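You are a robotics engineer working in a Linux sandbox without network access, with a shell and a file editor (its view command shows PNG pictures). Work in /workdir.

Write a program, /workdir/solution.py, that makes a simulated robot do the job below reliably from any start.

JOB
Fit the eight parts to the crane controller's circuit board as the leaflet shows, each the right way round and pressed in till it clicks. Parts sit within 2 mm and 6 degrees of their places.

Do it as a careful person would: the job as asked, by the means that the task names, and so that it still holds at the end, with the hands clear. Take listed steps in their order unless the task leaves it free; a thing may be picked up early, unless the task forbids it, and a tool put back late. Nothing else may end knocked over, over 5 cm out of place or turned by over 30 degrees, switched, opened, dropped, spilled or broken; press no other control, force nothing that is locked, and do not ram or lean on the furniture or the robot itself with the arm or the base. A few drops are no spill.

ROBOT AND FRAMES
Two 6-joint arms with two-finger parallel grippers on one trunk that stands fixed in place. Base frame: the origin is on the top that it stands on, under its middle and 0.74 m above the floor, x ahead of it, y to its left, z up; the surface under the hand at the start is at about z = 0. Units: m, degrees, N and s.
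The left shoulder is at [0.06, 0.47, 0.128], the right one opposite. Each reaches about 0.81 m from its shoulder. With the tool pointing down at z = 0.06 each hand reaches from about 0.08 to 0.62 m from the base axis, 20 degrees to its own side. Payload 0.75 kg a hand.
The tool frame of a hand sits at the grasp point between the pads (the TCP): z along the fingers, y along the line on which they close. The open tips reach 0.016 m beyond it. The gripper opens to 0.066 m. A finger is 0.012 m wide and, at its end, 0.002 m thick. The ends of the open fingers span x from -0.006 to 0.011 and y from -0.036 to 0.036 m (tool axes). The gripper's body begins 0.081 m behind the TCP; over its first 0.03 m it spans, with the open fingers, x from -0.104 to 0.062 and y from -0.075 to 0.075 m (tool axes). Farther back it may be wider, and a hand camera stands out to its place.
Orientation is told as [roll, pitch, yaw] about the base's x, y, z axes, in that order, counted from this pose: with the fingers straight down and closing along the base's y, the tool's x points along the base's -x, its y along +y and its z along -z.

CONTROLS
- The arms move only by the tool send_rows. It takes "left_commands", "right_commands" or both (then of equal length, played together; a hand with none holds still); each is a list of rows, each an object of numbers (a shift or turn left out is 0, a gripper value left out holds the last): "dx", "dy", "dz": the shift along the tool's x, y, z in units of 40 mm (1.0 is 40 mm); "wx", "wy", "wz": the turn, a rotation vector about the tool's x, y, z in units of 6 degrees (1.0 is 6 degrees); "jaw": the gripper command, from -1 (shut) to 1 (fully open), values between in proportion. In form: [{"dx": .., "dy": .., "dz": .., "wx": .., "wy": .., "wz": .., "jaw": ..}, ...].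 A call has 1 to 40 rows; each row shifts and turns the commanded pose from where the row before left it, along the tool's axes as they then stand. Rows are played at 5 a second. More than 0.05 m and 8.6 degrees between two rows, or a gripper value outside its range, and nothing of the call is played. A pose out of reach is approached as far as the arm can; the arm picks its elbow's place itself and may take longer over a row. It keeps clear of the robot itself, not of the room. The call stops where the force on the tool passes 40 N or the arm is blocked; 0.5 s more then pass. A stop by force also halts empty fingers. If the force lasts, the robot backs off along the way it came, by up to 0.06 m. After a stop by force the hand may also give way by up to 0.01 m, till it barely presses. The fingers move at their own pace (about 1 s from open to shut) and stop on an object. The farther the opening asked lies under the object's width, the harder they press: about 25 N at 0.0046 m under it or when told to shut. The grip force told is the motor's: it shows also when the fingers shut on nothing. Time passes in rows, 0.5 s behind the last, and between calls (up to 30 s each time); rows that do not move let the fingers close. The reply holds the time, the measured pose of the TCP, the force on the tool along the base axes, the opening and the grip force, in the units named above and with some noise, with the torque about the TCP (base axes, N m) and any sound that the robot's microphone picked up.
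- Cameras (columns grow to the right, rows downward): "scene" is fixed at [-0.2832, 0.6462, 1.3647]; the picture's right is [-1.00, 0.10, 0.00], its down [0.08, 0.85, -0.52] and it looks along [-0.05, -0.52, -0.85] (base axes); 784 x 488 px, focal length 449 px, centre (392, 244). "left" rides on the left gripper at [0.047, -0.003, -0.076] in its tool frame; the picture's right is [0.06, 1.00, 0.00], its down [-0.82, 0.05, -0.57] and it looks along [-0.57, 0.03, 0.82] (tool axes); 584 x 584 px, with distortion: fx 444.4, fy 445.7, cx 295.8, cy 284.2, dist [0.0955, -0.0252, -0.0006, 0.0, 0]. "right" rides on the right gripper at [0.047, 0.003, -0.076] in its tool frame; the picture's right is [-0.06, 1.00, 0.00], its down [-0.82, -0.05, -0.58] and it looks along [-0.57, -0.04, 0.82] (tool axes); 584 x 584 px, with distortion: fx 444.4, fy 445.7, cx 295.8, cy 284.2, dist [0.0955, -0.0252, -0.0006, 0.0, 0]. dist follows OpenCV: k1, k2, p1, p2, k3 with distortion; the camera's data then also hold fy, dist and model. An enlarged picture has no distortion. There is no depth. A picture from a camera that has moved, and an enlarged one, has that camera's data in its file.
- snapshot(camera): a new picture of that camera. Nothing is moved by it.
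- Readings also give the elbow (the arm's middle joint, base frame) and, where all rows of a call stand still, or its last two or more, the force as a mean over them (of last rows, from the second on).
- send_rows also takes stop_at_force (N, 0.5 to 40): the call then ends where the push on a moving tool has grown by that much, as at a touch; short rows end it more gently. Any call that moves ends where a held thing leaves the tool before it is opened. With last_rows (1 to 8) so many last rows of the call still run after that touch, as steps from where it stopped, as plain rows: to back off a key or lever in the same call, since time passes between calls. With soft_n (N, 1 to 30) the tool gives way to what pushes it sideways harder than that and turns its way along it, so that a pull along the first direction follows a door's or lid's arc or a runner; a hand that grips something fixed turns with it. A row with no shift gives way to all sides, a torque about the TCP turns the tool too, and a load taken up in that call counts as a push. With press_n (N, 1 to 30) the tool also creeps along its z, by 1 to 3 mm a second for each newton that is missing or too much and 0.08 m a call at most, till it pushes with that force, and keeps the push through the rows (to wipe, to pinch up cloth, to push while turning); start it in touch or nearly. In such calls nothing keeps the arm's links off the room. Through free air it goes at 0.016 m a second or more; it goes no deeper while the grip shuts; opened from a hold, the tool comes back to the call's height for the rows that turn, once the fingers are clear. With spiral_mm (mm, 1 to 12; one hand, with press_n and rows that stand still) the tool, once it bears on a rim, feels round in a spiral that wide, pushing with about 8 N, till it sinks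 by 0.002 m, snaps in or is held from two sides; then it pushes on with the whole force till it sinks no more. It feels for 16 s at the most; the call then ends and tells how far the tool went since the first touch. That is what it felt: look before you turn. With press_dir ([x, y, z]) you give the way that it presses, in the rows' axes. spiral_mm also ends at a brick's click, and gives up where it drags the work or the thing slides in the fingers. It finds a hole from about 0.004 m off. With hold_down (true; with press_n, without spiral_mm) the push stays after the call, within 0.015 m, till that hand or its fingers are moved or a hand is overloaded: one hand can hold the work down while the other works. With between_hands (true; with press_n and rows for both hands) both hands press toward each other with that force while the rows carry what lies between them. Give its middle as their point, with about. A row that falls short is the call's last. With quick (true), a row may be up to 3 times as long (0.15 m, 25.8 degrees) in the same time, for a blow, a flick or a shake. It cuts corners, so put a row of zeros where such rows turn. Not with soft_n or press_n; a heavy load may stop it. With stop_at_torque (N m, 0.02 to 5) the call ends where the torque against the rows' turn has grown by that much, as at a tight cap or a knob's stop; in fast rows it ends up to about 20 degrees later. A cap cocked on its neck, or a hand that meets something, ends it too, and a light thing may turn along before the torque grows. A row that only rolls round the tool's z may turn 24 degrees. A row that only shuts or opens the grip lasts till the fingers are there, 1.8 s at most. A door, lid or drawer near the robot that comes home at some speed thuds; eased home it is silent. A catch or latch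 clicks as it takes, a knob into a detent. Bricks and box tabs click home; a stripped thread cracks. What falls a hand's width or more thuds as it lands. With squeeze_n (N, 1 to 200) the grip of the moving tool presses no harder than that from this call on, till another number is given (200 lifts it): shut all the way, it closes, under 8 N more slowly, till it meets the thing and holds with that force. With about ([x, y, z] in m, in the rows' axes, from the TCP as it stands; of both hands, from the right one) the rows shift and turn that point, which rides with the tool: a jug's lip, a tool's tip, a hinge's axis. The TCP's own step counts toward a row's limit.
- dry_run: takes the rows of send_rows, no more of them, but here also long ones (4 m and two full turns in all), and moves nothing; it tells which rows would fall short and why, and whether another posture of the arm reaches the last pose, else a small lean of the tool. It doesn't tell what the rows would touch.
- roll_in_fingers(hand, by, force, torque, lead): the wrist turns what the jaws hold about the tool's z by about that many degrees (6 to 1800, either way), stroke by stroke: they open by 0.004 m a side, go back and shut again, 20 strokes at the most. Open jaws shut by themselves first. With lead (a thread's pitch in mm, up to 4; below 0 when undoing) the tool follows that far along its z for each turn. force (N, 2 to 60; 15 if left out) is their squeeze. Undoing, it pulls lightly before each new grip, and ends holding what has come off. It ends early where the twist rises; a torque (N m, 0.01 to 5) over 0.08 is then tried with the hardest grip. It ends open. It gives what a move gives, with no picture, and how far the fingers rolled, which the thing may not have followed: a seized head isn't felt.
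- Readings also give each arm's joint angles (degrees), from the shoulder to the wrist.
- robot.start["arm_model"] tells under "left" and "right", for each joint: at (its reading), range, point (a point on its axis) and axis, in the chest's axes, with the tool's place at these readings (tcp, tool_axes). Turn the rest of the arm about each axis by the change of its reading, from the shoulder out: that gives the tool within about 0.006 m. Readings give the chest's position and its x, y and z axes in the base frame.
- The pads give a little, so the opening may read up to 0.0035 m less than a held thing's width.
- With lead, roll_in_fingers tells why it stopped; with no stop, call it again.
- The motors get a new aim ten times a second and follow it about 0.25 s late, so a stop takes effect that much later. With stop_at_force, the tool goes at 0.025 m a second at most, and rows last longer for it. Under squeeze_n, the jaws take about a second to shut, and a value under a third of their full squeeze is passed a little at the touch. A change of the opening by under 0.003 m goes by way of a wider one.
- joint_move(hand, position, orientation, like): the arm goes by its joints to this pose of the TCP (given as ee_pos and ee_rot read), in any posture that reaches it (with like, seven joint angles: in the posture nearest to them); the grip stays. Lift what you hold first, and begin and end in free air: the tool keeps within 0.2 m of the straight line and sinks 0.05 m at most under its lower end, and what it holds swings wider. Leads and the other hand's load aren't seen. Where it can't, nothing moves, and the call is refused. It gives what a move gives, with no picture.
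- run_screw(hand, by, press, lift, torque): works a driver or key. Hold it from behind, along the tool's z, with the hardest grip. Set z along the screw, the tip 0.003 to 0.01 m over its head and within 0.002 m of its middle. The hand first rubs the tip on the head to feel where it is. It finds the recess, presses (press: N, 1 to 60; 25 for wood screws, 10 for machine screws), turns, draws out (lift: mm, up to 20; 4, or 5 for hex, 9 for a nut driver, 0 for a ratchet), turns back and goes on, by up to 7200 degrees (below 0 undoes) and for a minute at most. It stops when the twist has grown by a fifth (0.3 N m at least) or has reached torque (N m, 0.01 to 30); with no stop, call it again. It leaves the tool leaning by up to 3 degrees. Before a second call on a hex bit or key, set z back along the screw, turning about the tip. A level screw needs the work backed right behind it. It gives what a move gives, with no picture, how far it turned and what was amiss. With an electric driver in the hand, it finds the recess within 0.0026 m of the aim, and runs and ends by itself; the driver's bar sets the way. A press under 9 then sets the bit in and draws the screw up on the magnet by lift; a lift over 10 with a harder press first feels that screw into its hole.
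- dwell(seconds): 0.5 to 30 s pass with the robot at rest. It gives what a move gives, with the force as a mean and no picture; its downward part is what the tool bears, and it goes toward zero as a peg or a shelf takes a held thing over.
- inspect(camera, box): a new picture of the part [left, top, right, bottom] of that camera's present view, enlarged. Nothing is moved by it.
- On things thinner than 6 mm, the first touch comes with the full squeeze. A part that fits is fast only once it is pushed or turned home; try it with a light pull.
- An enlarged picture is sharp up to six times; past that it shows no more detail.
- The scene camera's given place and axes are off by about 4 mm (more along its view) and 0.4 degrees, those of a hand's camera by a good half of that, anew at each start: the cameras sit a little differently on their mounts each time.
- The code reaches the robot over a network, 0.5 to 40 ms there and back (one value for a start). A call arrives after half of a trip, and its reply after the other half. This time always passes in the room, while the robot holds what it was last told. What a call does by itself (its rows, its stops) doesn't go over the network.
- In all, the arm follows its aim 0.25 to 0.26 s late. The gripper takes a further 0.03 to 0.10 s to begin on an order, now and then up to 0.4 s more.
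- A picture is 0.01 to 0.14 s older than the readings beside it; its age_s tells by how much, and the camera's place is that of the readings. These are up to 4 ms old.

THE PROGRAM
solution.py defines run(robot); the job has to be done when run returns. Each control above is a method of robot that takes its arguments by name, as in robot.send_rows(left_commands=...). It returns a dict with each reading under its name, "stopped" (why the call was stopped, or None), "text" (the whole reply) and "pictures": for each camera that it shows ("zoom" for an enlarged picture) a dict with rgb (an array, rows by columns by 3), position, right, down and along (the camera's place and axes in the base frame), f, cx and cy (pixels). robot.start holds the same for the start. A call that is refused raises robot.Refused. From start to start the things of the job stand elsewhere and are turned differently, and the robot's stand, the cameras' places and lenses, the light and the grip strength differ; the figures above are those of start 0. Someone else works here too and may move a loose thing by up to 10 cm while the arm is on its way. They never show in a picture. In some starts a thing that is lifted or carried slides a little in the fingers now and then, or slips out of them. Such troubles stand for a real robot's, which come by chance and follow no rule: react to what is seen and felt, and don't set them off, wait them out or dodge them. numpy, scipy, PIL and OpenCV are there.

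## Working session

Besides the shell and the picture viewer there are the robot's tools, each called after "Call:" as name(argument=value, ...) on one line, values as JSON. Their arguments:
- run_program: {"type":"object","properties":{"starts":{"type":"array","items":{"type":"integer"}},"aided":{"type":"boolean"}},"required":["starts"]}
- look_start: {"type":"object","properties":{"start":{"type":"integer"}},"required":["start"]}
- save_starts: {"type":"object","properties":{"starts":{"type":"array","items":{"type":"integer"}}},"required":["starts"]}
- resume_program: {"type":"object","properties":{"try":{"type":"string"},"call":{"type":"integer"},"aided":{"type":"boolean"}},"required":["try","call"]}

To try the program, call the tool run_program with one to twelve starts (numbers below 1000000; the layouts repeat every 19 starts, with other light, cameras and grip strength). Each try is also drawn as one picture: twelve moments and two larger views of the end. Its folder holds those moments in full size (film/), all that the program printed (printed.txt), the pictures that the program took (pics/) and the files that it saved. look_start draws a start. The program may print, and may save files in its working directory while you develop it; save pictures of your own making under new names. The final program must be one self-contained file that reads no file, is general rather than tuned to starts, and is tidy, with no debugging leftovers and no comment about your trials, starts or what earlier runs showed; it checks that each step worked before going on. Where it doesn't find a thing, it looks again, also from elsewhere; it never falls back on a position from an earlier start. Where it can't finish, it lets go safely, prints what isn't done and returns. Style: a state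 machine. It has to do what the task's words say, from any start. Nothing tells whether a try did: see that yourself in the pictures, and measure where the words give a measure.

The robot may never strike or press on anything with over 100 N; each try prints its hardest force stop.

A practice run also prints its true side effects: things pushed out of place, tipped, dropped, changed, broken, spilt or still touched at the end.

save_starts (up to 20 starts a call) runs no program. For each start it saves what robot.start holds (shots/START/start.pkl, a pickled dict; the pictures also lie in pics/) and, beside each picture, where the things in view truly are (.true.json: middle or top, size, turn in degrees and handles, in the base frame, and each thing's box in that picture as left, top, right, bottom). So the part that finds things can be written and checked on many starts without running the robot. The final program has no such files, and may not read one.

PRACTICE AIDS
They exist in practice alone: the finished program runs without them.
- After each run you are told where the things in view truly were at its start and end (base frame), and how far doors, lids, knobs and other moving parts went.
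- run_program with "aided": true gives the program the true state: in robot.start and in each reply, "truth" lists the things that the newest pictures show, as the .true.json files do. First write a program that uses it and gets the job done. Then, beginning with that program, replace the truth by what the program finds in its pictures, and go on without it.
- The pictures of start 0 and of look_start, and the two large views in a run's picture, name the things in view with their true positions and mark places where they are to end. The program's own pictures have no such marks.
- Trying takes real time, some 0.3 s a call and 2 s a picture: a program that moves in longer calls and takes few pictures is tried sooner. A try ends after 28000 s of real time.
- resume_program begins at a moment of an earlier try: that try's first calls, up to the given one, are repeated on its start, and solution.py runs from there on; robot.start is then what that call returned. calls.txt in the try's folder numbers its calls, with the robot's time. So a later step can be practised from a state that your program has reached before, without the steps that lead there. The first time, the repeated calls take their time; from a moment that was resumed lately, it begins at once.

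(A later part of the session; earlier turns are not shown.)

```bash
cd /workdir && python3 -c "
import pickle,cv2,numpy as np
def tile(cam,starts,name,n=3,scale=1):
    ims=[]
    for s in starts:
        st=pickle.load(open(f'shots/{s}/start.pkl','rb'))
        im=st['pictures'][cam]['rgb'][:,:,::-1].copy()
        cv2.putText(im,str(s),(5,25),0,0.8,(0,0,255),2)
        ims.append(im)
    while len(ims)%n: ims.append(ims[0]*0)
    rows=[np.hstack(ims[i:i+n]) for i in range(0,len(ims),n)]
    cv2.imwrite(name,np.vstack(rows))
import os; os.makedirs('v',exist_ok=True)
tile('right',[1,2,3,4,5,6],'v/r1.png')
tile('scene',[1,3,5,7],'v/s1.png',2)
"
```

```text
(no output)
```

View /workdir/v/r1.png

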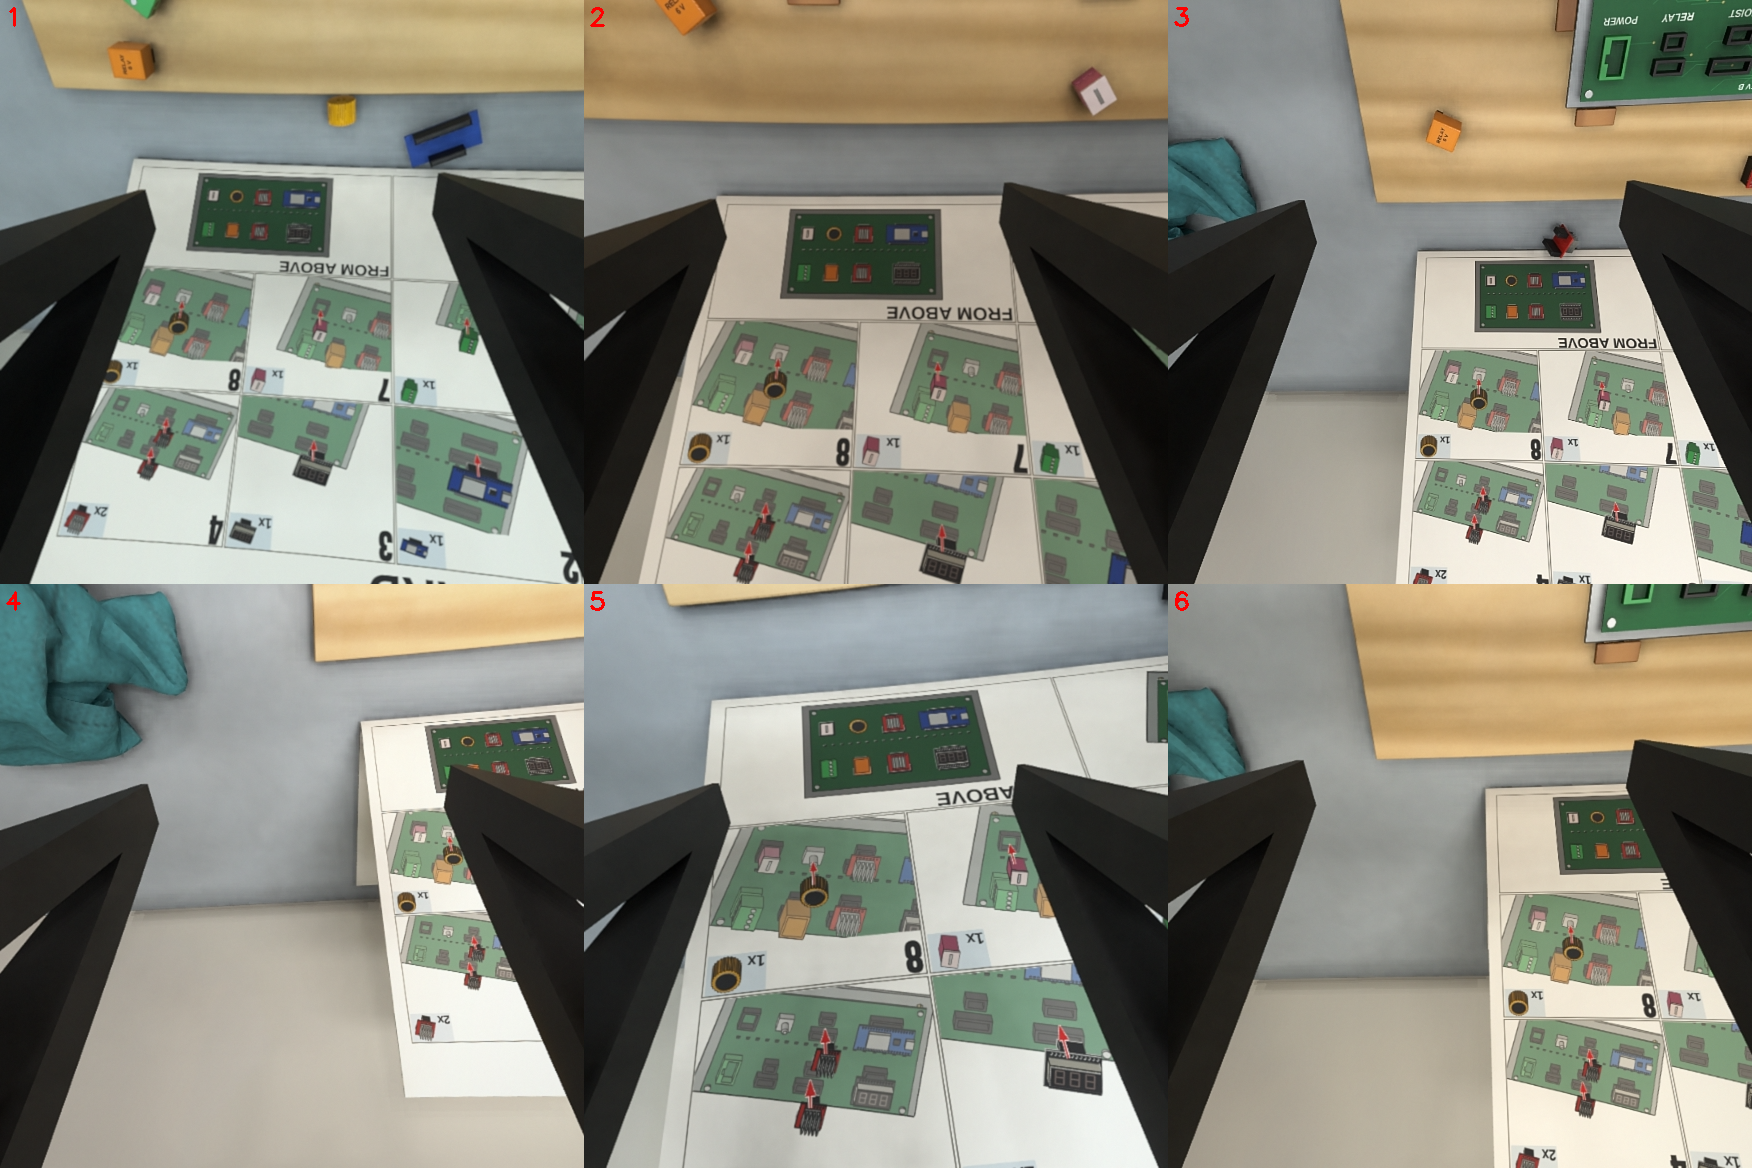

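View /workdir/v/s1.png

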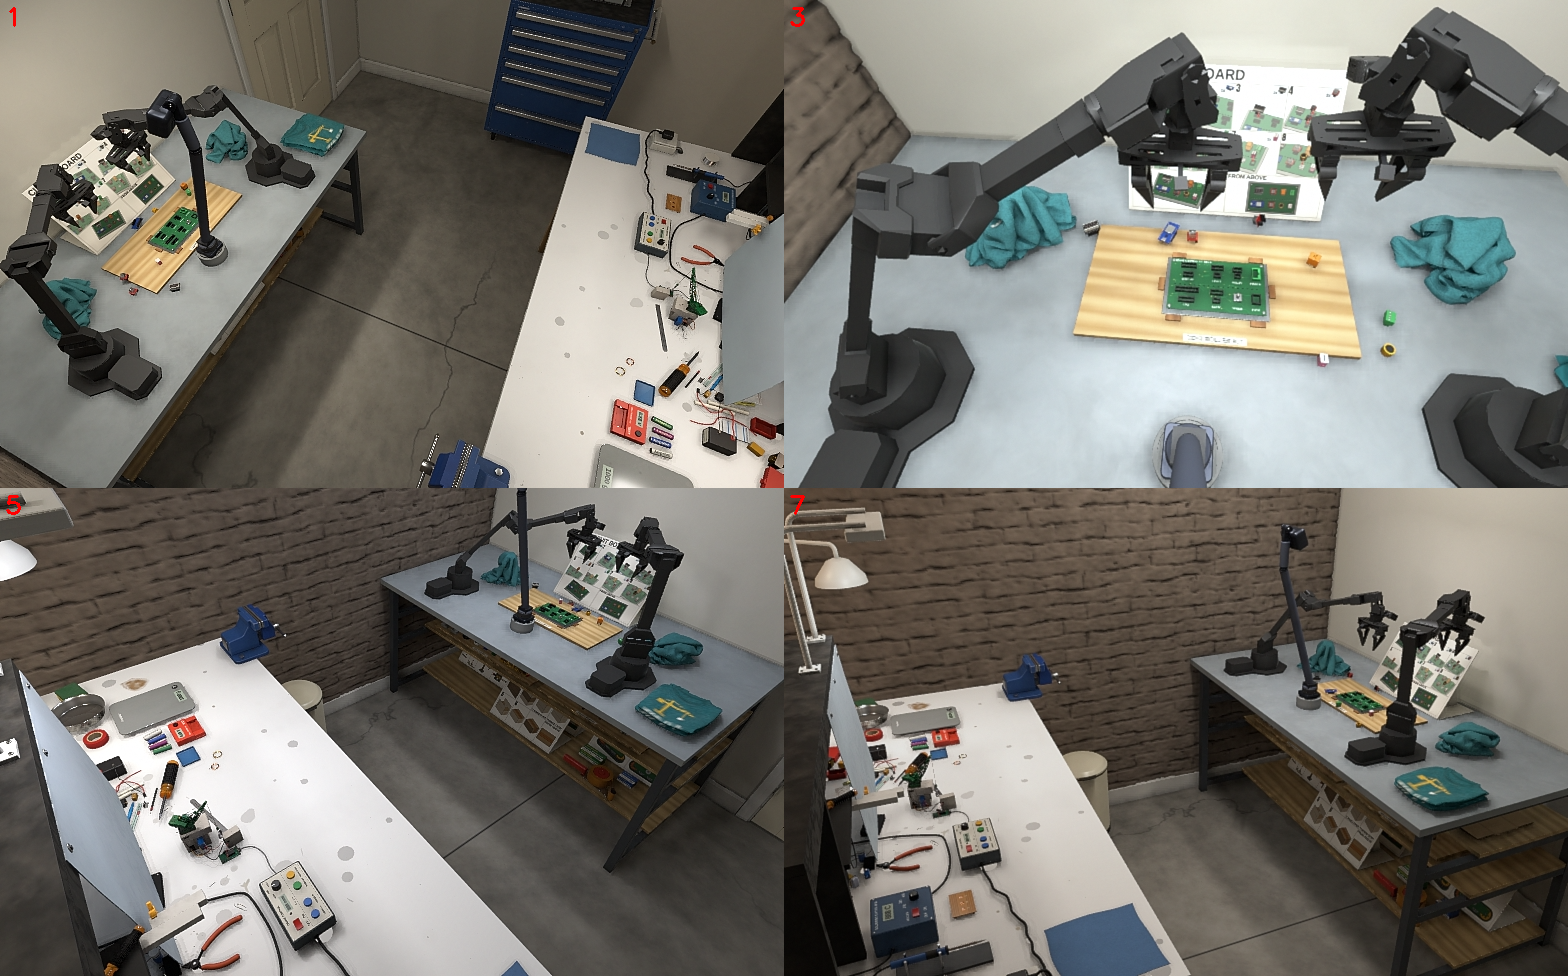

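```bash
mkdir -p /workdir/dev && cd /workdir && cat > solution.py <<'EOF'
import numpy as np, os, sys, pickle, time
from scipy.spatial.transform import Rotation as Rot
R0=np.diag([-1.,1,-1])
def rmat(rpy): return Rot.from_euler('xyz',rpy,degrees=True).as_matrix()@R0
def pose(r,h): return np.array(r[h+'_ee_pos']), rmat(r[h+'_ee_rot'])
def rows(p,R,p1,R1,jaw=None,step=0.03,ang=7):
    rv=Rot.from_matrix(R.T@R1).as_rotvec()
    n=max(1,int(np.ceil(max(np.linalg.norm(p1-p)/step,np.degrees(np.linalg.norm(rv))/ang))))
    out=[];Rc=R
    for i in range(n):
        d=Rc.T@((p1-p)/n)/0.04; w=np.degrees(rv/n)/6
        row=dict(dx=d[0],dy=d[1],dz=d[2],wx=w[0],wy=w[1],wz=w[2])
        row={k:float(v) for k,v in row.items()}
        if jaw is not None: row['jaw']=jaw
        out.append(row); Rc=Rc@Rot.from_rotvec(rv/n).as_matrix()
    return out
def run(robot):
    print(os.getcwd(), os.path.exists('/workdir/dev'))
    log=[]
    r=robot.start
    def go(h,p1,rpy):
        nonlocal r
        p,R=pose(r,h)
        r=robot.send_rows(**{h+'_commands':rows(p,R,np.array(p1),rmat(rpy))})
        print('GO',h,p1,rpy,'->',r[h+'_ee_pos'],r[h+'_ee_rot'],r['stopped'],r['time'],list(r.get('pictures',{})),r[h+'_ft_force'])
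        log.append(r)
    def zoom(c,box):
        q=robot.inspect(camera=c,box=box); log.append(q); return q
    go('left',[0.25,0.25,0.22],[0,0,0])
    print(r['text']); print(r.keys())
    go('right',[0.33,-0.05,0.2],[0,-25,0])
    q=robot.snapshot(camera='right'); log.append(q); print(q['text']); print(q.keys())
    q=zoom('right',[150,100,450,400]); print(q['text']); print({k:(v if k!='rgb' else v.shape) for k,v in q['pictures']['zoom'].items()})
    go('right',[0.42,-0.14,0.12],[0,-15,0])
    q=robot.snapshot(camera='right'); log.append(q)
    zoom('right',[170,60,420,310])
    go('right',[0.29,-0.035,0.15],[0,25,0])
    q=robot.snapshot(camera='right'); log.append(q)
    go('right',[0.33,-0.035,0.13],[0,15,0])
    q=robot.snapshot(camera='right'); log.append(q)
    for i in range(3):
        r=robot.send_rows(right_commands=[{}]); print('zero',r['right_ee_pos'],r['right_ee_rot'],r['time'])
    for i in range(8):
        r=robot.send_rows(right_commands=[{'dy':0.025}]); print('1mm',r['right_ee_pos'],r['right_ee_rot'],r['time'])
    for i in range(8):
        r=robot.send_rows(right_commands=[{'dy':-0.025}]); print('-1mm',r['right_ee_pos'],r['right_ee_rot'],r['time'])
    q=robot.dry_run(right_commands=[{'dy':8.0}]); print(q)
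    zoom('scene',[100,180,300,400])
    pickle.dump(log,open('log.pkl','wb'))
EOF
```

```text
(no output)
```

Call:
run_program(starts=[0], aided=true)

```text
start 0: the program ran to its end; ended at 22 s after 32 calls; force stops 0; side effects: none; picture: runs/002_start0/film.png
truly, at the start (base frame, m): processor module middle [0.288, 0.1, 0.022], turned -180.0 degrees; display module middle [0.395, -0.012, 0.024], turned -148.0 degrees; motor driver middle [0.201, 0.185, 0.026], turned -158.0 degrees; motor driver middle [0.391, 0.252, 0.012], turned -38.0 degrees; relay middle [0.139, -0.167, 0.009], turned 41.0 degrees; terminal plug middle [0.397, -0.217, 0.025], turned -90.0 degrees; cartridge fuse middle [0.337, -0.178, 0.025], turned -172.0 degrees; speed knob middle [0.464, -0.07, 0.008], turned -21.0 degrees; controller circuit board middle [0.288, -0.035, 0.028], turned -90.0 degrees; circuit kit board middle [0.3, -0.035, 0.009], turned -90.0 degrees; circuit leaflet middle [0.571, -0.05, 0.133], turned -91.0 degrees; teal club t-shirt middle [0.401, 0.381, 0.038], its own corners (two of the hem, then the upper outer ends) [[0.319, 0.394, 0.002], [0.411, 0.408, 0.002], [0.42, 0.281, 0.001], [0.345, 0.457, 0.002]], the middle of its top edge [0.491, 0.322, 0.001], 16% lying open; teal club t-shirt middle [0.404, -0.506, 0.035], its own corners (two of the hem, then the upper outer ends) [[0.431, -0.55, 0.001], [0.393, -0.51, 0.001], [0.429, -0.396, 0.001], [0.438, -0.477, 0.001]], the middle of its top edge [0.423, -0.483, 0.066], 16% lying open
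truly, at the end (base frame, m): processor module middle [0.288, 0.1, 0.022], turned -180.0 degrees; display module middle [0.395, -0.012, 0.024], turned -148.0 degrees; motor driver middle [0.201, 0.185, 0.026], turned -158.0 degrees; motor driver middle [0.391, 0.252, 0.012], turned -38.0 degrees; relay middle [0.139, -0.167, 0.009], turned 41.0 degrees; terminal plug middle [0.397, -0.217, 0.025], turned -90.0 degrees; cartridge fuse middle [0.337, -0.178, 0.025], turned -172.0 degrees; speed knob middle [0.464, -0.07, 0.008], turned -21.0 degrees; controller circuit board middle [0.288, -0.035, 0.028], turned -90.0 degrees; circuit kit board middle [0.3, -0.035, 0.009], turned -90.0 degrees; circuit leaflet middle [0.571, -0.05, 0.133], turned -91.0 degrees; teal club t-shirt middle [0.401, 0.381, 0.038], its own corners (two of the hem, then the upper outer ends) [[0.319, 0.394, 0.002], [0.411, 0.408, 0.002], [0.42, 0.281, 0.001], [0.345, 0.457, 0.002]], the middle of its top edge [0.491, 0.322, 0.001], 16% lying open
222] [-0.8, 15.7, -0.4] 19.8
-1mm [0.3289, -0.0297, 0.1203] [-0.9, 15.8, -0.4] 20.6
-1mm [0.3285, -0.0302, 0.1198] [-0.9, 15.8, -0.4] 21.3
-1mm [0.3275, -0.0314, 0.1197] [-0.9, 15.9, -0.3] 22.1
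{'stopped': None, 'text': 'right hand would fall short: row 1 (row 1: the arm is stretched; short by 0.282 m and 0.0 degrees; no clear posture reaches the last pose from here)', 'right hand would fall short': 'row 1 (row 1: the arm is stretched; short by 0.282 m and 0.0 degrees; no clear posture reaches the last pose from here)', 'truth': [{'name': 'processor module', 'centre': [0.288, 0.1, 0.022], 'size': [0.052, 0.026, 0.016], 'yaw': -180.0, 'tilt': 0, 'foot_top_z': [0.014, 0.03]}, {'name': 'display module', 'centre': [0.395, -0.012, 0.024], 'size': [0.034, 0.026, 0.02], 'yaw': -148.0, 'tilt': 0, 'foot_top_z': [0.014, 0.034]}, {'name': 'motor driver', 'centre': [0.201, 0.185, 0.026], 'size': [0.022, 0.022, 0.024], 'yaw': -158.0, 'tilt': 0, 'foot_top_z': [0.014, 0.038]}, {'name': 'motor driver', 'centre': [0.391, 0.252, 0.012], 'size': [0.022, 0.022, 0.024], 'yaw': -38.0, 'tilt': 180, 'foot_top_z': [0.0, 0.024]}, {'name': 'relay', 'centre': [0.139, -0.167, 0.009], 'size': [0.017, 0.021, 0.027], 'yaw': 41.0, 'tilt': 90, 'foot_top_z': [0.0, 0.017]}, {'name': 'terminal plug', 'centre': [0.397, -0.217, 0.025], 'size': [0.016, 0.022, 0.022], 'yaw': -90.0, 'tilt': 0, 'foot_top_z': [0.014, 0.036]}, {'name': 'cartridge fuse', 'centre': [0.337, -0.178, 0.025], 'size': [0.013, 0.016, 0.022], 'yaw': -172.0, 'tilt': 0, 'foot_top_z': [0.014, 0.036]}, {'name': 'speed knob', 'centre': [0.464, -0.07, 0.008], 'size': [0.02, 0.02, 0.015], 'yaw': -21.0, 'tilt': 180, 'foot_top_z': [0.0, 0.015]}, {'name': 'controller circuit board', 'centre': [0.288, -0.035, 0.028], 'size': [0.196, 0.124, 0.029], 'yaw': -90.0, 'tilt': 0, 'foot_top_z': [0.014, 0.042]}, {'name': 'circuit kit board', 'centre': [0.3, -0.035, 0.009], 'size': [0.5, 0.25, 0.018], 'yaw': -90.0, 'tilt': 0, 'foot_top_z': [0.0, 0.019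]}, {'name': 'circuit leaflet', 'centre': [0.571, -0.05, 0.133], 'size': [0.42, 0.193, 0.265], 'yaw': -91.0, 'tilt': 0, 'foot_top_z': [0.0, 0.265]}, {'name': 'teal club t-shirt', 'centre': [0.401, 0.381, 0.038], 'corners': [[0.299, 0.452, 0.007], [0.422, 0.271, 0.011], [0.5, 0.31, 0.009], [0.377, 0.478, 0.007]], 'top_z': 0.137, 'own_corners': [[0.319, 0.394, 0.002], [0.411, 0.408, 0.002], [0.42, 0.281, 0.001], [0.345, 0.457, 0.002]], 'lies_open': 0.16, 'neck': [0.491, 0.322, 0.001]}], 'pictures': {}}
```

```bash
cd /workdir && ls -R runs/002_start0 | head -70; cut -c1-420 runs/002_start0/printed.txt | head -120; head -5 runs/002_start0/calls.txt | cut -c1-300
```

```text
runs/002_start0:
calls.txt
film
film.png
log.pkl
pics
printed.txt
solution.py

runs/002_start0/film:
00_0s.png
01_0s.png
02_5s.png
03_5s.png
04_10s.png
05_10s.png
06_15s.png
07_15s.png
08_21s.png
09_21s.png
10_22s.png
11_22s.png

runs/002_start0/pics:
000_left.json
000_left.png
000_right.json
000_right.png
000_scene.json
000_scene.png
003_right.json
003_right.png
004_zoom.json
004_zoom.png
006_right.json
006_right.png
007_zoom.json
007_zoom.png
010_right.json
010_right.png
012_right.json
012_right.png
036_zoom.json
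036_zoom.png
/workdir/runs/002_start0 True
GO left [0.25, 0.25, 0.22] [0, 0, 0] -> [0.2496, 0.2469, 0.2206] [-0.1, 0.1, -0.2] None 2.0 [] [3.8, -6.2, 2.5]
time: 2.0
left_ee_pos: [0.2496, 0.2469, 0.2206]
left_ee_rot: [-0.1, 0.1, -0.2]
left_ft_force: [3.8, -6.2, 2.5]
left_moment: [0.11, 0.03, 0.04]
left_gripper_width: 0.0658
left_grip_force: 0.0
left_joint angles: [49.6, -12.5, 0.0, 105.0, 0.1, 87.5, 49.3]
left_elbow: [0.0586, 0.4748, 0.4372]
right_ee_pos: [0.3193, -0.1486, 0.2224]
right_ee_rot: [-1.0, 0.8, 0.4]
right_ft_force: [-2.5, -2.8, -2.6]
right_moment: [0.02, -0.08, 0.02]
right_gripper_width: 0.066
right_grip_force: 0.0
right_joint angles: [51.1, 11.4, 0.0, 76.4, 0.0, 93.6, 50.7]
right_elbow: [0.1357, -0.3779, 0.4113]
left joints allow a turn about the tool's z of: [220.0, -120.0]
chest position: [0.0001, -0.0001, 0.1281]
chest axes: [[1.0, 0.0, 0.0], [0.0, 1.0, 0.0], [0.0, 0.0, 1.0]]
dict_keys(['stopped', 'text', 'time', 'left_ee_pos', 'left_ee_rot', 'left_ft_force', 'left_moment', 'left_gripper_width', 'left_grip_force', 'left_joint angles', 'left_elbow', 'right_ee_pos', 'right_ee_rot', 'right_ft_force', 'right_moment', 'right_gripper_width', 'right_grip_force', 'right_joint angles', 'right_elbow', "left joints allow a turn about the tool's z of", 'chest position', 'chest axes', 'truth', 'pictur
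GO right [0.33, -0.05, 0.2] [0, -25, 0] -> [0.3281, -0.0531, 0.1992] [-0.7, -24.7, 0.3] None 3.3 [] [-4.2, -9.4, -3.7]
taken
dict_keys(['stopped', 'text', 'taken', 'truth', 'pictures'])
1.97 times; it has an f, cx and cy of its own
{'position': array([ 0.2538, -0.05  ,  0.2481]), 'right': array([0.0529, 0.9985, 0.0147]), 'down': array([ 0.499 , -0.0391,  0.8657]), 'along': array([ 0.865 , -0.0383, -0.5003]), 'f': 874.6, 'cx': 283.9, 'cy': 356.9, 'age_s': 0.019, 'rgb': (584, 584, 3)}
GO right [0.42, -0.14, 0.12] [0, -15, 0] -> [0.4237, -0.1349, 0.1262] [1.3, -15.7, -0.8] None 4.9 [] [1.1, 1.4, 3.1]
GO right [0.29, -0.035, 0.15] [0, 25, 0] -> [0.2899, -0.038, 0.1452] [-0.8, 25.2, 0.1] None 7.0 [] [-9.6, -13.0, -3.0]
GO right [0.33, -0.035, 0.13] [0, 15, 0] -> [0.3264, -0.0334, 0.13] [-0.4, 15.7, -0.2] None 7.9 [] [-10.0, -12.9, -2.4]
zero [0.3269, -0.0336, 0.1301] [-0.4, 15.5, -0.2] 8.7
zero [0.327, -0.0335, 0.1301] [-0.4, 15.5, -0.2] 9.5
zero [0.3271, -0.0334, 0.1301] [-0.4, 15.5, -0.2] 10.2
1mm [0.3273, -0.0333, 0.1298] [-0.3, 15.5, -0.2] 10.9
1mm [0.3283, -0.032, 0.129] [-0.2, 15.4, -0.2] 11.7
1mm [0.3291, -0.0308, 0.1294] [-0.1, 15.3, -0.1] 12.4
1mm [0.3296, -0.0302, 0.1298] [-0.1, 15.3, 0.0] 13.2
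1mm [0.3296, -0.0301, 0.1298] [-0.1, 15.3, 0.0] 13.9
1mm [0.3301, -0.0291, 0.1293] [-0.1, 15.3, -0.1] 14.7
1mm [0.3308, -0.0287, 0.1294] [-0.1, 15.3, -0.1] 15.4
1mm [0.3309, -0.0271, 0.1295] [-0.2, 15.3, -0.2] 16.1
-1mm [0.3309, -0.0271, 0.1294] [-0.2, 15.3, -0.2] 16.9
-1mm [0.3311, -0.0267, 0.1293] [0.0, 15.2, -0.2] 17.6
-1mm [0.3305, -0.0277, 0.126] [-0.3, 15.4, -0.3] 18.4
-1mm [0.3304, -0.0277, 0.1259] [-0.3, 15.4, -0.3] 19.1
-1mm [0.3291, -0.0292, 0.1222] [-0.8, 15.7, -0.4] 19.8
-1mm [0.3289, -0.0297, 0.1203] [-0.9, 15.8, -0.4] 20.6
-1mm [0.3285, -0.0302, 0.1198] [-0.9, 15.8, -0.4] 21.3
-1mm [0.3275, -0.0314, 0.1197] [-0.9, 15.9, -0.3] 22.1
{'stopped': None, 'text': 'right hand would fall short: row 1 (row 1: the arm is stretched; short by 0.282 m and 0.0 degrees; no clear posture reaches the last pose from here)', 'right hand would fall short': 'row 1 (row 1: the arm is stretched; short by 0.282 m and 0.0 degrees; no clear posture reaches the last pose from here)', 'truth': [{'name': 'processor module', 'centre': [0.288, 0.1, 0.022], 'size': [0.052, 0.
1 2.0 s send_rows
2 3.3 s send_rows
3 3.3 s snapshot
4 3.4 s inspect
5 4.9 s send_rows
```

```bash
cd /workdir && cat > dev/tile.py <<'EOF'
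import sys,cv2,numpy as np
def tile(ims,n=3,labels=None):
    h=max(i.shape[0] for i in ims); w=max(i.shape[1] for i in ims)
    out=[]
    for k,i in enumerate(ims):
        c=np.zeros((h,w,3),np.uint8); c[:i.shape[0],:i.shape[1]]=i if i.ndim==3 else i[...,None]
        if labels: cv2.putText(c,str(labels[k]),(4,16),0,0.5,(0,0,255),1,cv2.LINE_AA)
        out.append(c)
    while len(out)%n: out.append(out[0]*0)
    return np.vstack([np.hstack(out[i:i+n]) for i in range(0,len(out),n)])
if __name__=='__main__':
    out=sys.argv[1]; n=int(sys.argv[2]); sc=float(sys.argv[3]); fs=sys.argv[4:]
    ims=[cv2.resize(cv2.imread(f),None,fx=sc,fy=sc,interpolation=cv2.INTER_AREA if sc<1 else cv2.INTER_CUBIC) for f in fs]
    cv2.imwrite(out,tile(ims,n,[f.split('/')[-1][:-4] for f in fs]))
EOF
P=runs/002_start0/pics; python3 dev/tile.py v/a.png 3 1 $P/003_right.png $P/004_zoom.png $P/007_zoom.png $P/010_right.png $P/012_right.png $P/036_zoom.png
```

```text
(no output)
```

View /workdir/v/a.png

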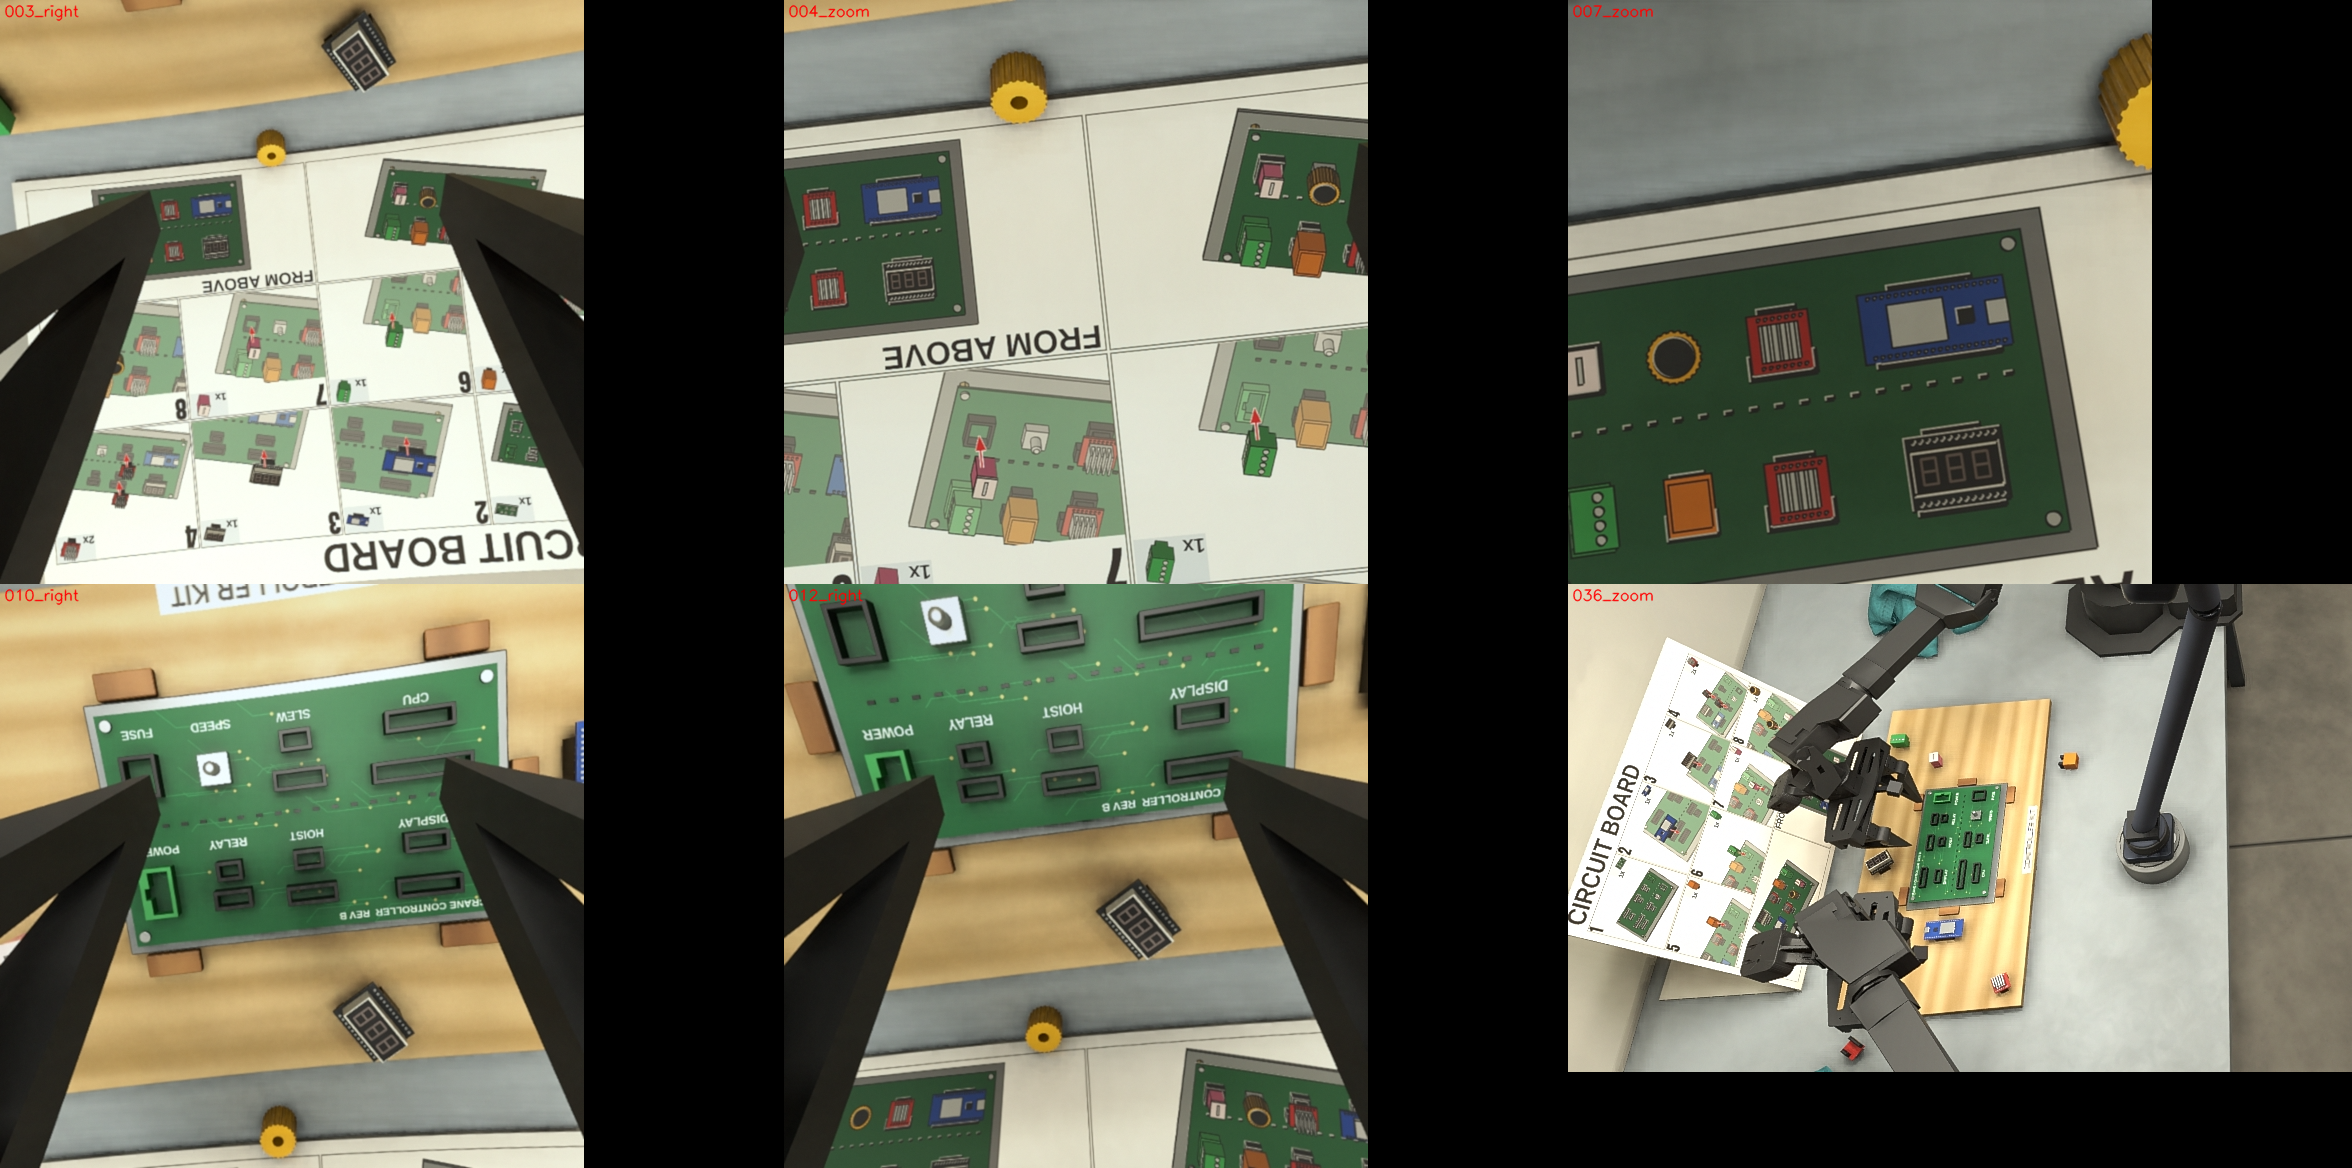

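```bash
cd /workdir && cat > dev/kin.py <<'EOF'
import numpy as np
from scipy.spatial.transform import Rotation as Rot
R0=np.diag([-1.,1,-1])
def rmat(rpy): return Rot.from_euler('xyz',rpy,degrees=True).as_matrix()@R0
def rpy_of(R): return Rot.from_matrix(R@R0).as_euler('xyz',degrees=True)
def T(R,p):
    M=np.eye(4); M[:3,:3]=R; M[:3,3]=p; return M
def pose(r,h): return T(rmat(r[h+'_ee_rot']),r[h+'_ee_pos'])
IDX=[0,1,3,4,5,6]
def joints(r,h): return np.radians(np.array(r[h+'_joint angles'])[IDX])
class Kin:
    def __init__(s,start,h):
        m=start['arm_model'][h]
        s.q0=np.radians(np.array(m['at'])[IDX]); s.pt=np.array(m['point'])[IDX]+[0,0,0.128]; ax=np.array(m['axis'])[IDX]; s.ax=ax/np.linalg.norm(ax,axis=1)[:,None]
        u,_,v=np.linalg.svd(np.array(m['tool_axes']).T)
        s.M=T(u@v,np.array(m['tcp'])+[0,0,0.128])
    def fk(s,q,jac=False):
        A=np.eye(4); P=[];W=[]
        for i in range(6):
            P.append(A[:3,:3]@s.pt[i]+A[:3,3]); W.append(A[:3,:3]@s.ax[i])
            R=Rot.from_rotvec(s.ax[i]*(q[i]-s.q0[i])).as_matrix()
            A=A@T(R,s.pt[i]-R@s.pt[i])
        A=A@s.M
        if not jac: return A
        P=np.array(P);W=np.array(W)
        return A,np.vstack([np.cross(W,A[:3,3]-P).T,W.T])
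    def ik(s,M,q):
        q=np.array(q,float)
        for _ in range(50):
            A,J=s.fk(q,True)
            e=np.r_[M[:3,3]-A[:3,3],Rot.from_matrix(M[:3,:3]@A[:3,:3].T).as_rotvec()]
            if np.abs(e).max()<1e-7: break
            d=np.linalg.solve(J.T@J+1e-7*np.eye(6),J.T@e); q+=d*min(1,0.3/np.abs(d).max())
        return q
def rows(A,B,jaw=None,step=0.03,ang=7,n=None):
    p,R,p1,R1=A[:3,3],A[:3,:3],B[:3,3],B[:3,:3]
    rv=Rot.from_matrix(R.T@R1).as_rotvec()
    n=n or max(1,int(np.ceil(max(np.linalg.norm(p1-p)/step,np.degrees(np.linalg.norm(rv))/ang))))
    out=[];Rc=R
    for i in range(n):
        d=Rc.T@((p1-p)/n)/0.04; w=np.degrees(rv/n)/6
        row=dict(dx=d[0],dy=d[1],dz=d[2],wx=w[0],wy=w[1],wz=w[2])
        row={k:float(v) for k,v in row.items()}
        if jaw is not None: row['jaw']=jaw
        out.append(row); Rc=Rc@Rot.from_rotvec(rv/n).as_matrix()
    return out
EOF
cat > solution.py <<'EOF'
import sys; sys.path.insert(0,'/workdir/dev')
from kin import *
import pickle,time
def run(robot):
    log=[]; h='right'
    K=Kin(robot.start,h)
    r=robot.start; C=pose(r,h)
    def rec(tag):
        log.append((tag,C.copy(),{k:v for k,v in r.items() if k not in('pictures','truth')}))
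    def go(B,tag,extra=0,**kw):
        nonlocal r,C
        r=robot.send_rows(**{h+'_commands':rows(C,B,**kw)+[{}]*extra}); C=B.copy(); rec(tag)
    robot.send_rows(left_commands=rows(pose(r,'left'),T(R0,[0.25,0.3,0.22])))
    B=T(R0,[0.27,-0.06,0.10])
    t=time.time()
    go(B,'go')
    for i in range(3): go(B,'zero')
    for i in range(4):
        for s in (1,-1):
            D=B.copy(); D[:3,3]+=[0.02*s,0,0]; go(D,'x'); go(B,'back')
    q=K.ik(B,joints(r,h))
    for j in range(6):
        for a in [.3,.6,.9,1.2,1.5,1.8,2.1,2.4,2.1,1.8,1.5,1.2,.9,.6,.3,0,-.3,-.6,-.9,-1.2,-1.5,-1.8,-2.1,-2.4,-1.6,-0.8,0]:
            d=q.copy(); d[j]+=np.radians(a); go(K.fk(d),'j%d'%j)
    r=robot.joint_move(hand=h,position=[0.25,-0.1,0.12],orientation=[0,0,0]); C=T(R0,[0.25,-0.1,0.12]); rec('jm'); print(r['text'])
    for i in range(3): go(C,'zero')
    r=robot.dwell(seconds=5); rec('dwell')
    r=robot.dwell(seconds=20); rec('dwell')
    print(time.time()-t,len(log))
    pickle.dump((robot.start['arm_model'],log),open('log.pkl','wb'))
EOF
```

```text
(no output)
```

Call:
run_program(starts=[0])

```text
start 0: the program ran to its end; ended at 168 s after 189 calls; force stops 0; side effects: none; picture: runs/003_start0/film.png
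truly, at the start (base frame, m): processor module middle [0.288, 0.1, 0.022], turned -180.0 degrees; display module middle [0.395, -0.012, 0.024], turned -148.0 degrees; motor driver middle [0.201, 0.185, 0.026], turned -158.0 degrees; motor driver middle [0.391, 0.252, 0.012], turned -38.0 degrees; relay middle [0.139, -0.167, 0.009], turned 41.0 degrees; terminal plug middle [0.397, -0.217, 0.025], turned -90.0 degrees; cartridge fuse middle [0.337, -0.178, 0.025], turned -172.0 degrees; speed knob middle [0.464, -0.07, 0.008], turned -21.0 degrees; controller circuit board middle [0.288, -0.035, 0.028], turned -90.0 degrees; circuit kit board middle [0.3, -0.035, 0.009], turned -90.0 degrees; circuit leaflet middle [0.571, -0.05, 0.133], turned -91.0 degrees; teal club t-shirt middle [0.401, 0.381, 0.038], its own corners (two of the hem, then the upper outer ends) [[0.319, 0.394, 0.002], [0.411, 0.408, 0.002], [0.42, 0.281, 0.001], [0.345, 0.457, 0.002]], the middle of its top edge [0.491, 0.322, 0.001], 16% lying open; teal club t-shirt middle [0.404, -0.506, 0.035], its own corners (two of the hem, then the upper outer ends) [[0.431, -0.55, 0.001], [0.393, -0.51, 0.001], [0.429, -0.396, 0.001], [0.438, -0.477, 0.001]], the middle of its top edge [0.423, -0.483, 0.066], 16% lying open
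truly, at the end (base frame, m): processor module middle [0.288, 0.1, 0.022], turned -180.0 degrees; display module middle [0.395, -0.012, 0.024], turned -148.0 degrees; motor driver middle [0.201, 0.185, 0.026], turned -158.0 degrees; motor driver middle [0.391, 0.252, 0.012], turned -38.0 degrees; relay middle [0.139, -0.167, 0.009], turned 41.0 degrees; terminal plug middle [0.397, -0.217, 0.025], turned -90.0 degrees; cartridge fuse middle [0.337, -0.178, 0.025], turned -172.0 degrees; speed knob middle [0.464, -0.07, 0.008], turned -21.0 degrees; controller circuit board middle [0.288, -0.035, 0.028], turned -90.0 degrees; circuit kit board middle [0.3, -0.035, 0.009], turned -90.0 degrees; teal club t-shirt middle [0.401, 0.381, 0.038], its own corners (two of the hem, then the upper outer ends) [[0.319, 0.394, 0.002], [0.411, 0.408, 0.002], [0.42, 0.281, 0.001], [0.345, 0.457, 0.002]], the middle of its top edge [0.491, 0.322, 0.001], 16% lying open; circuit leaflet middle [0.571, -0.05, 0.133], turned -91.0 degrees; teal club t-shirt middle [0.404, -0.506, 0.035], its own corners (two of the hem, then the upper outer ends) [[0.431, -0.55, 0.001], [0.393, -0.51, 0.001], [0.429, -0.396, 0.001], [0.438, -0.477, 0.001]], the middle of its top edge [0.423, -0.483, 0.066], 16% lying open
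time: 139.8
left_ee_pos: [0.2492, 0.2999, 0.2197]
left_ee_rot: [-0.7, -0.2, 0.2]
left_ft_force: [0.6, -0.2, 0.1]
left_moment: [0.01, 0.04, 0.02]
left_gripper_width: 0.0658
left_grip_force: 0.2
left_joint angles: [41.6, -20.2, 0.0, 112.2, 0.4, 87.4, 41.7]
left_elbow: [0.0239, 0.501, 0.4309]
right_ee_pos: [0.2506, -0.1007, 0.1082]
right_ee_rot: [-1.5, 0.6, 0.1]
right_ft_force: [5.2, 9.6, 1.0]
right_moment: [-0.1, 0.03, 0.11]
right_gripper_width: 0.066
right_grip_force: 0.0
right_joint angles: [62.8, 15.2, 0.0, 93.0, -0.1, 73.3, 62.6]
right_elbow: [0.122, -0.3502, 0.4016]
chest position: [0.0001, -0.0001, 0.1281]
chest axes: [[1.0, 0.0, 0.0], [0.0, 1.0, 0.0], [0.0, 0.0, 1.0]]
172.09459519386292 188
```

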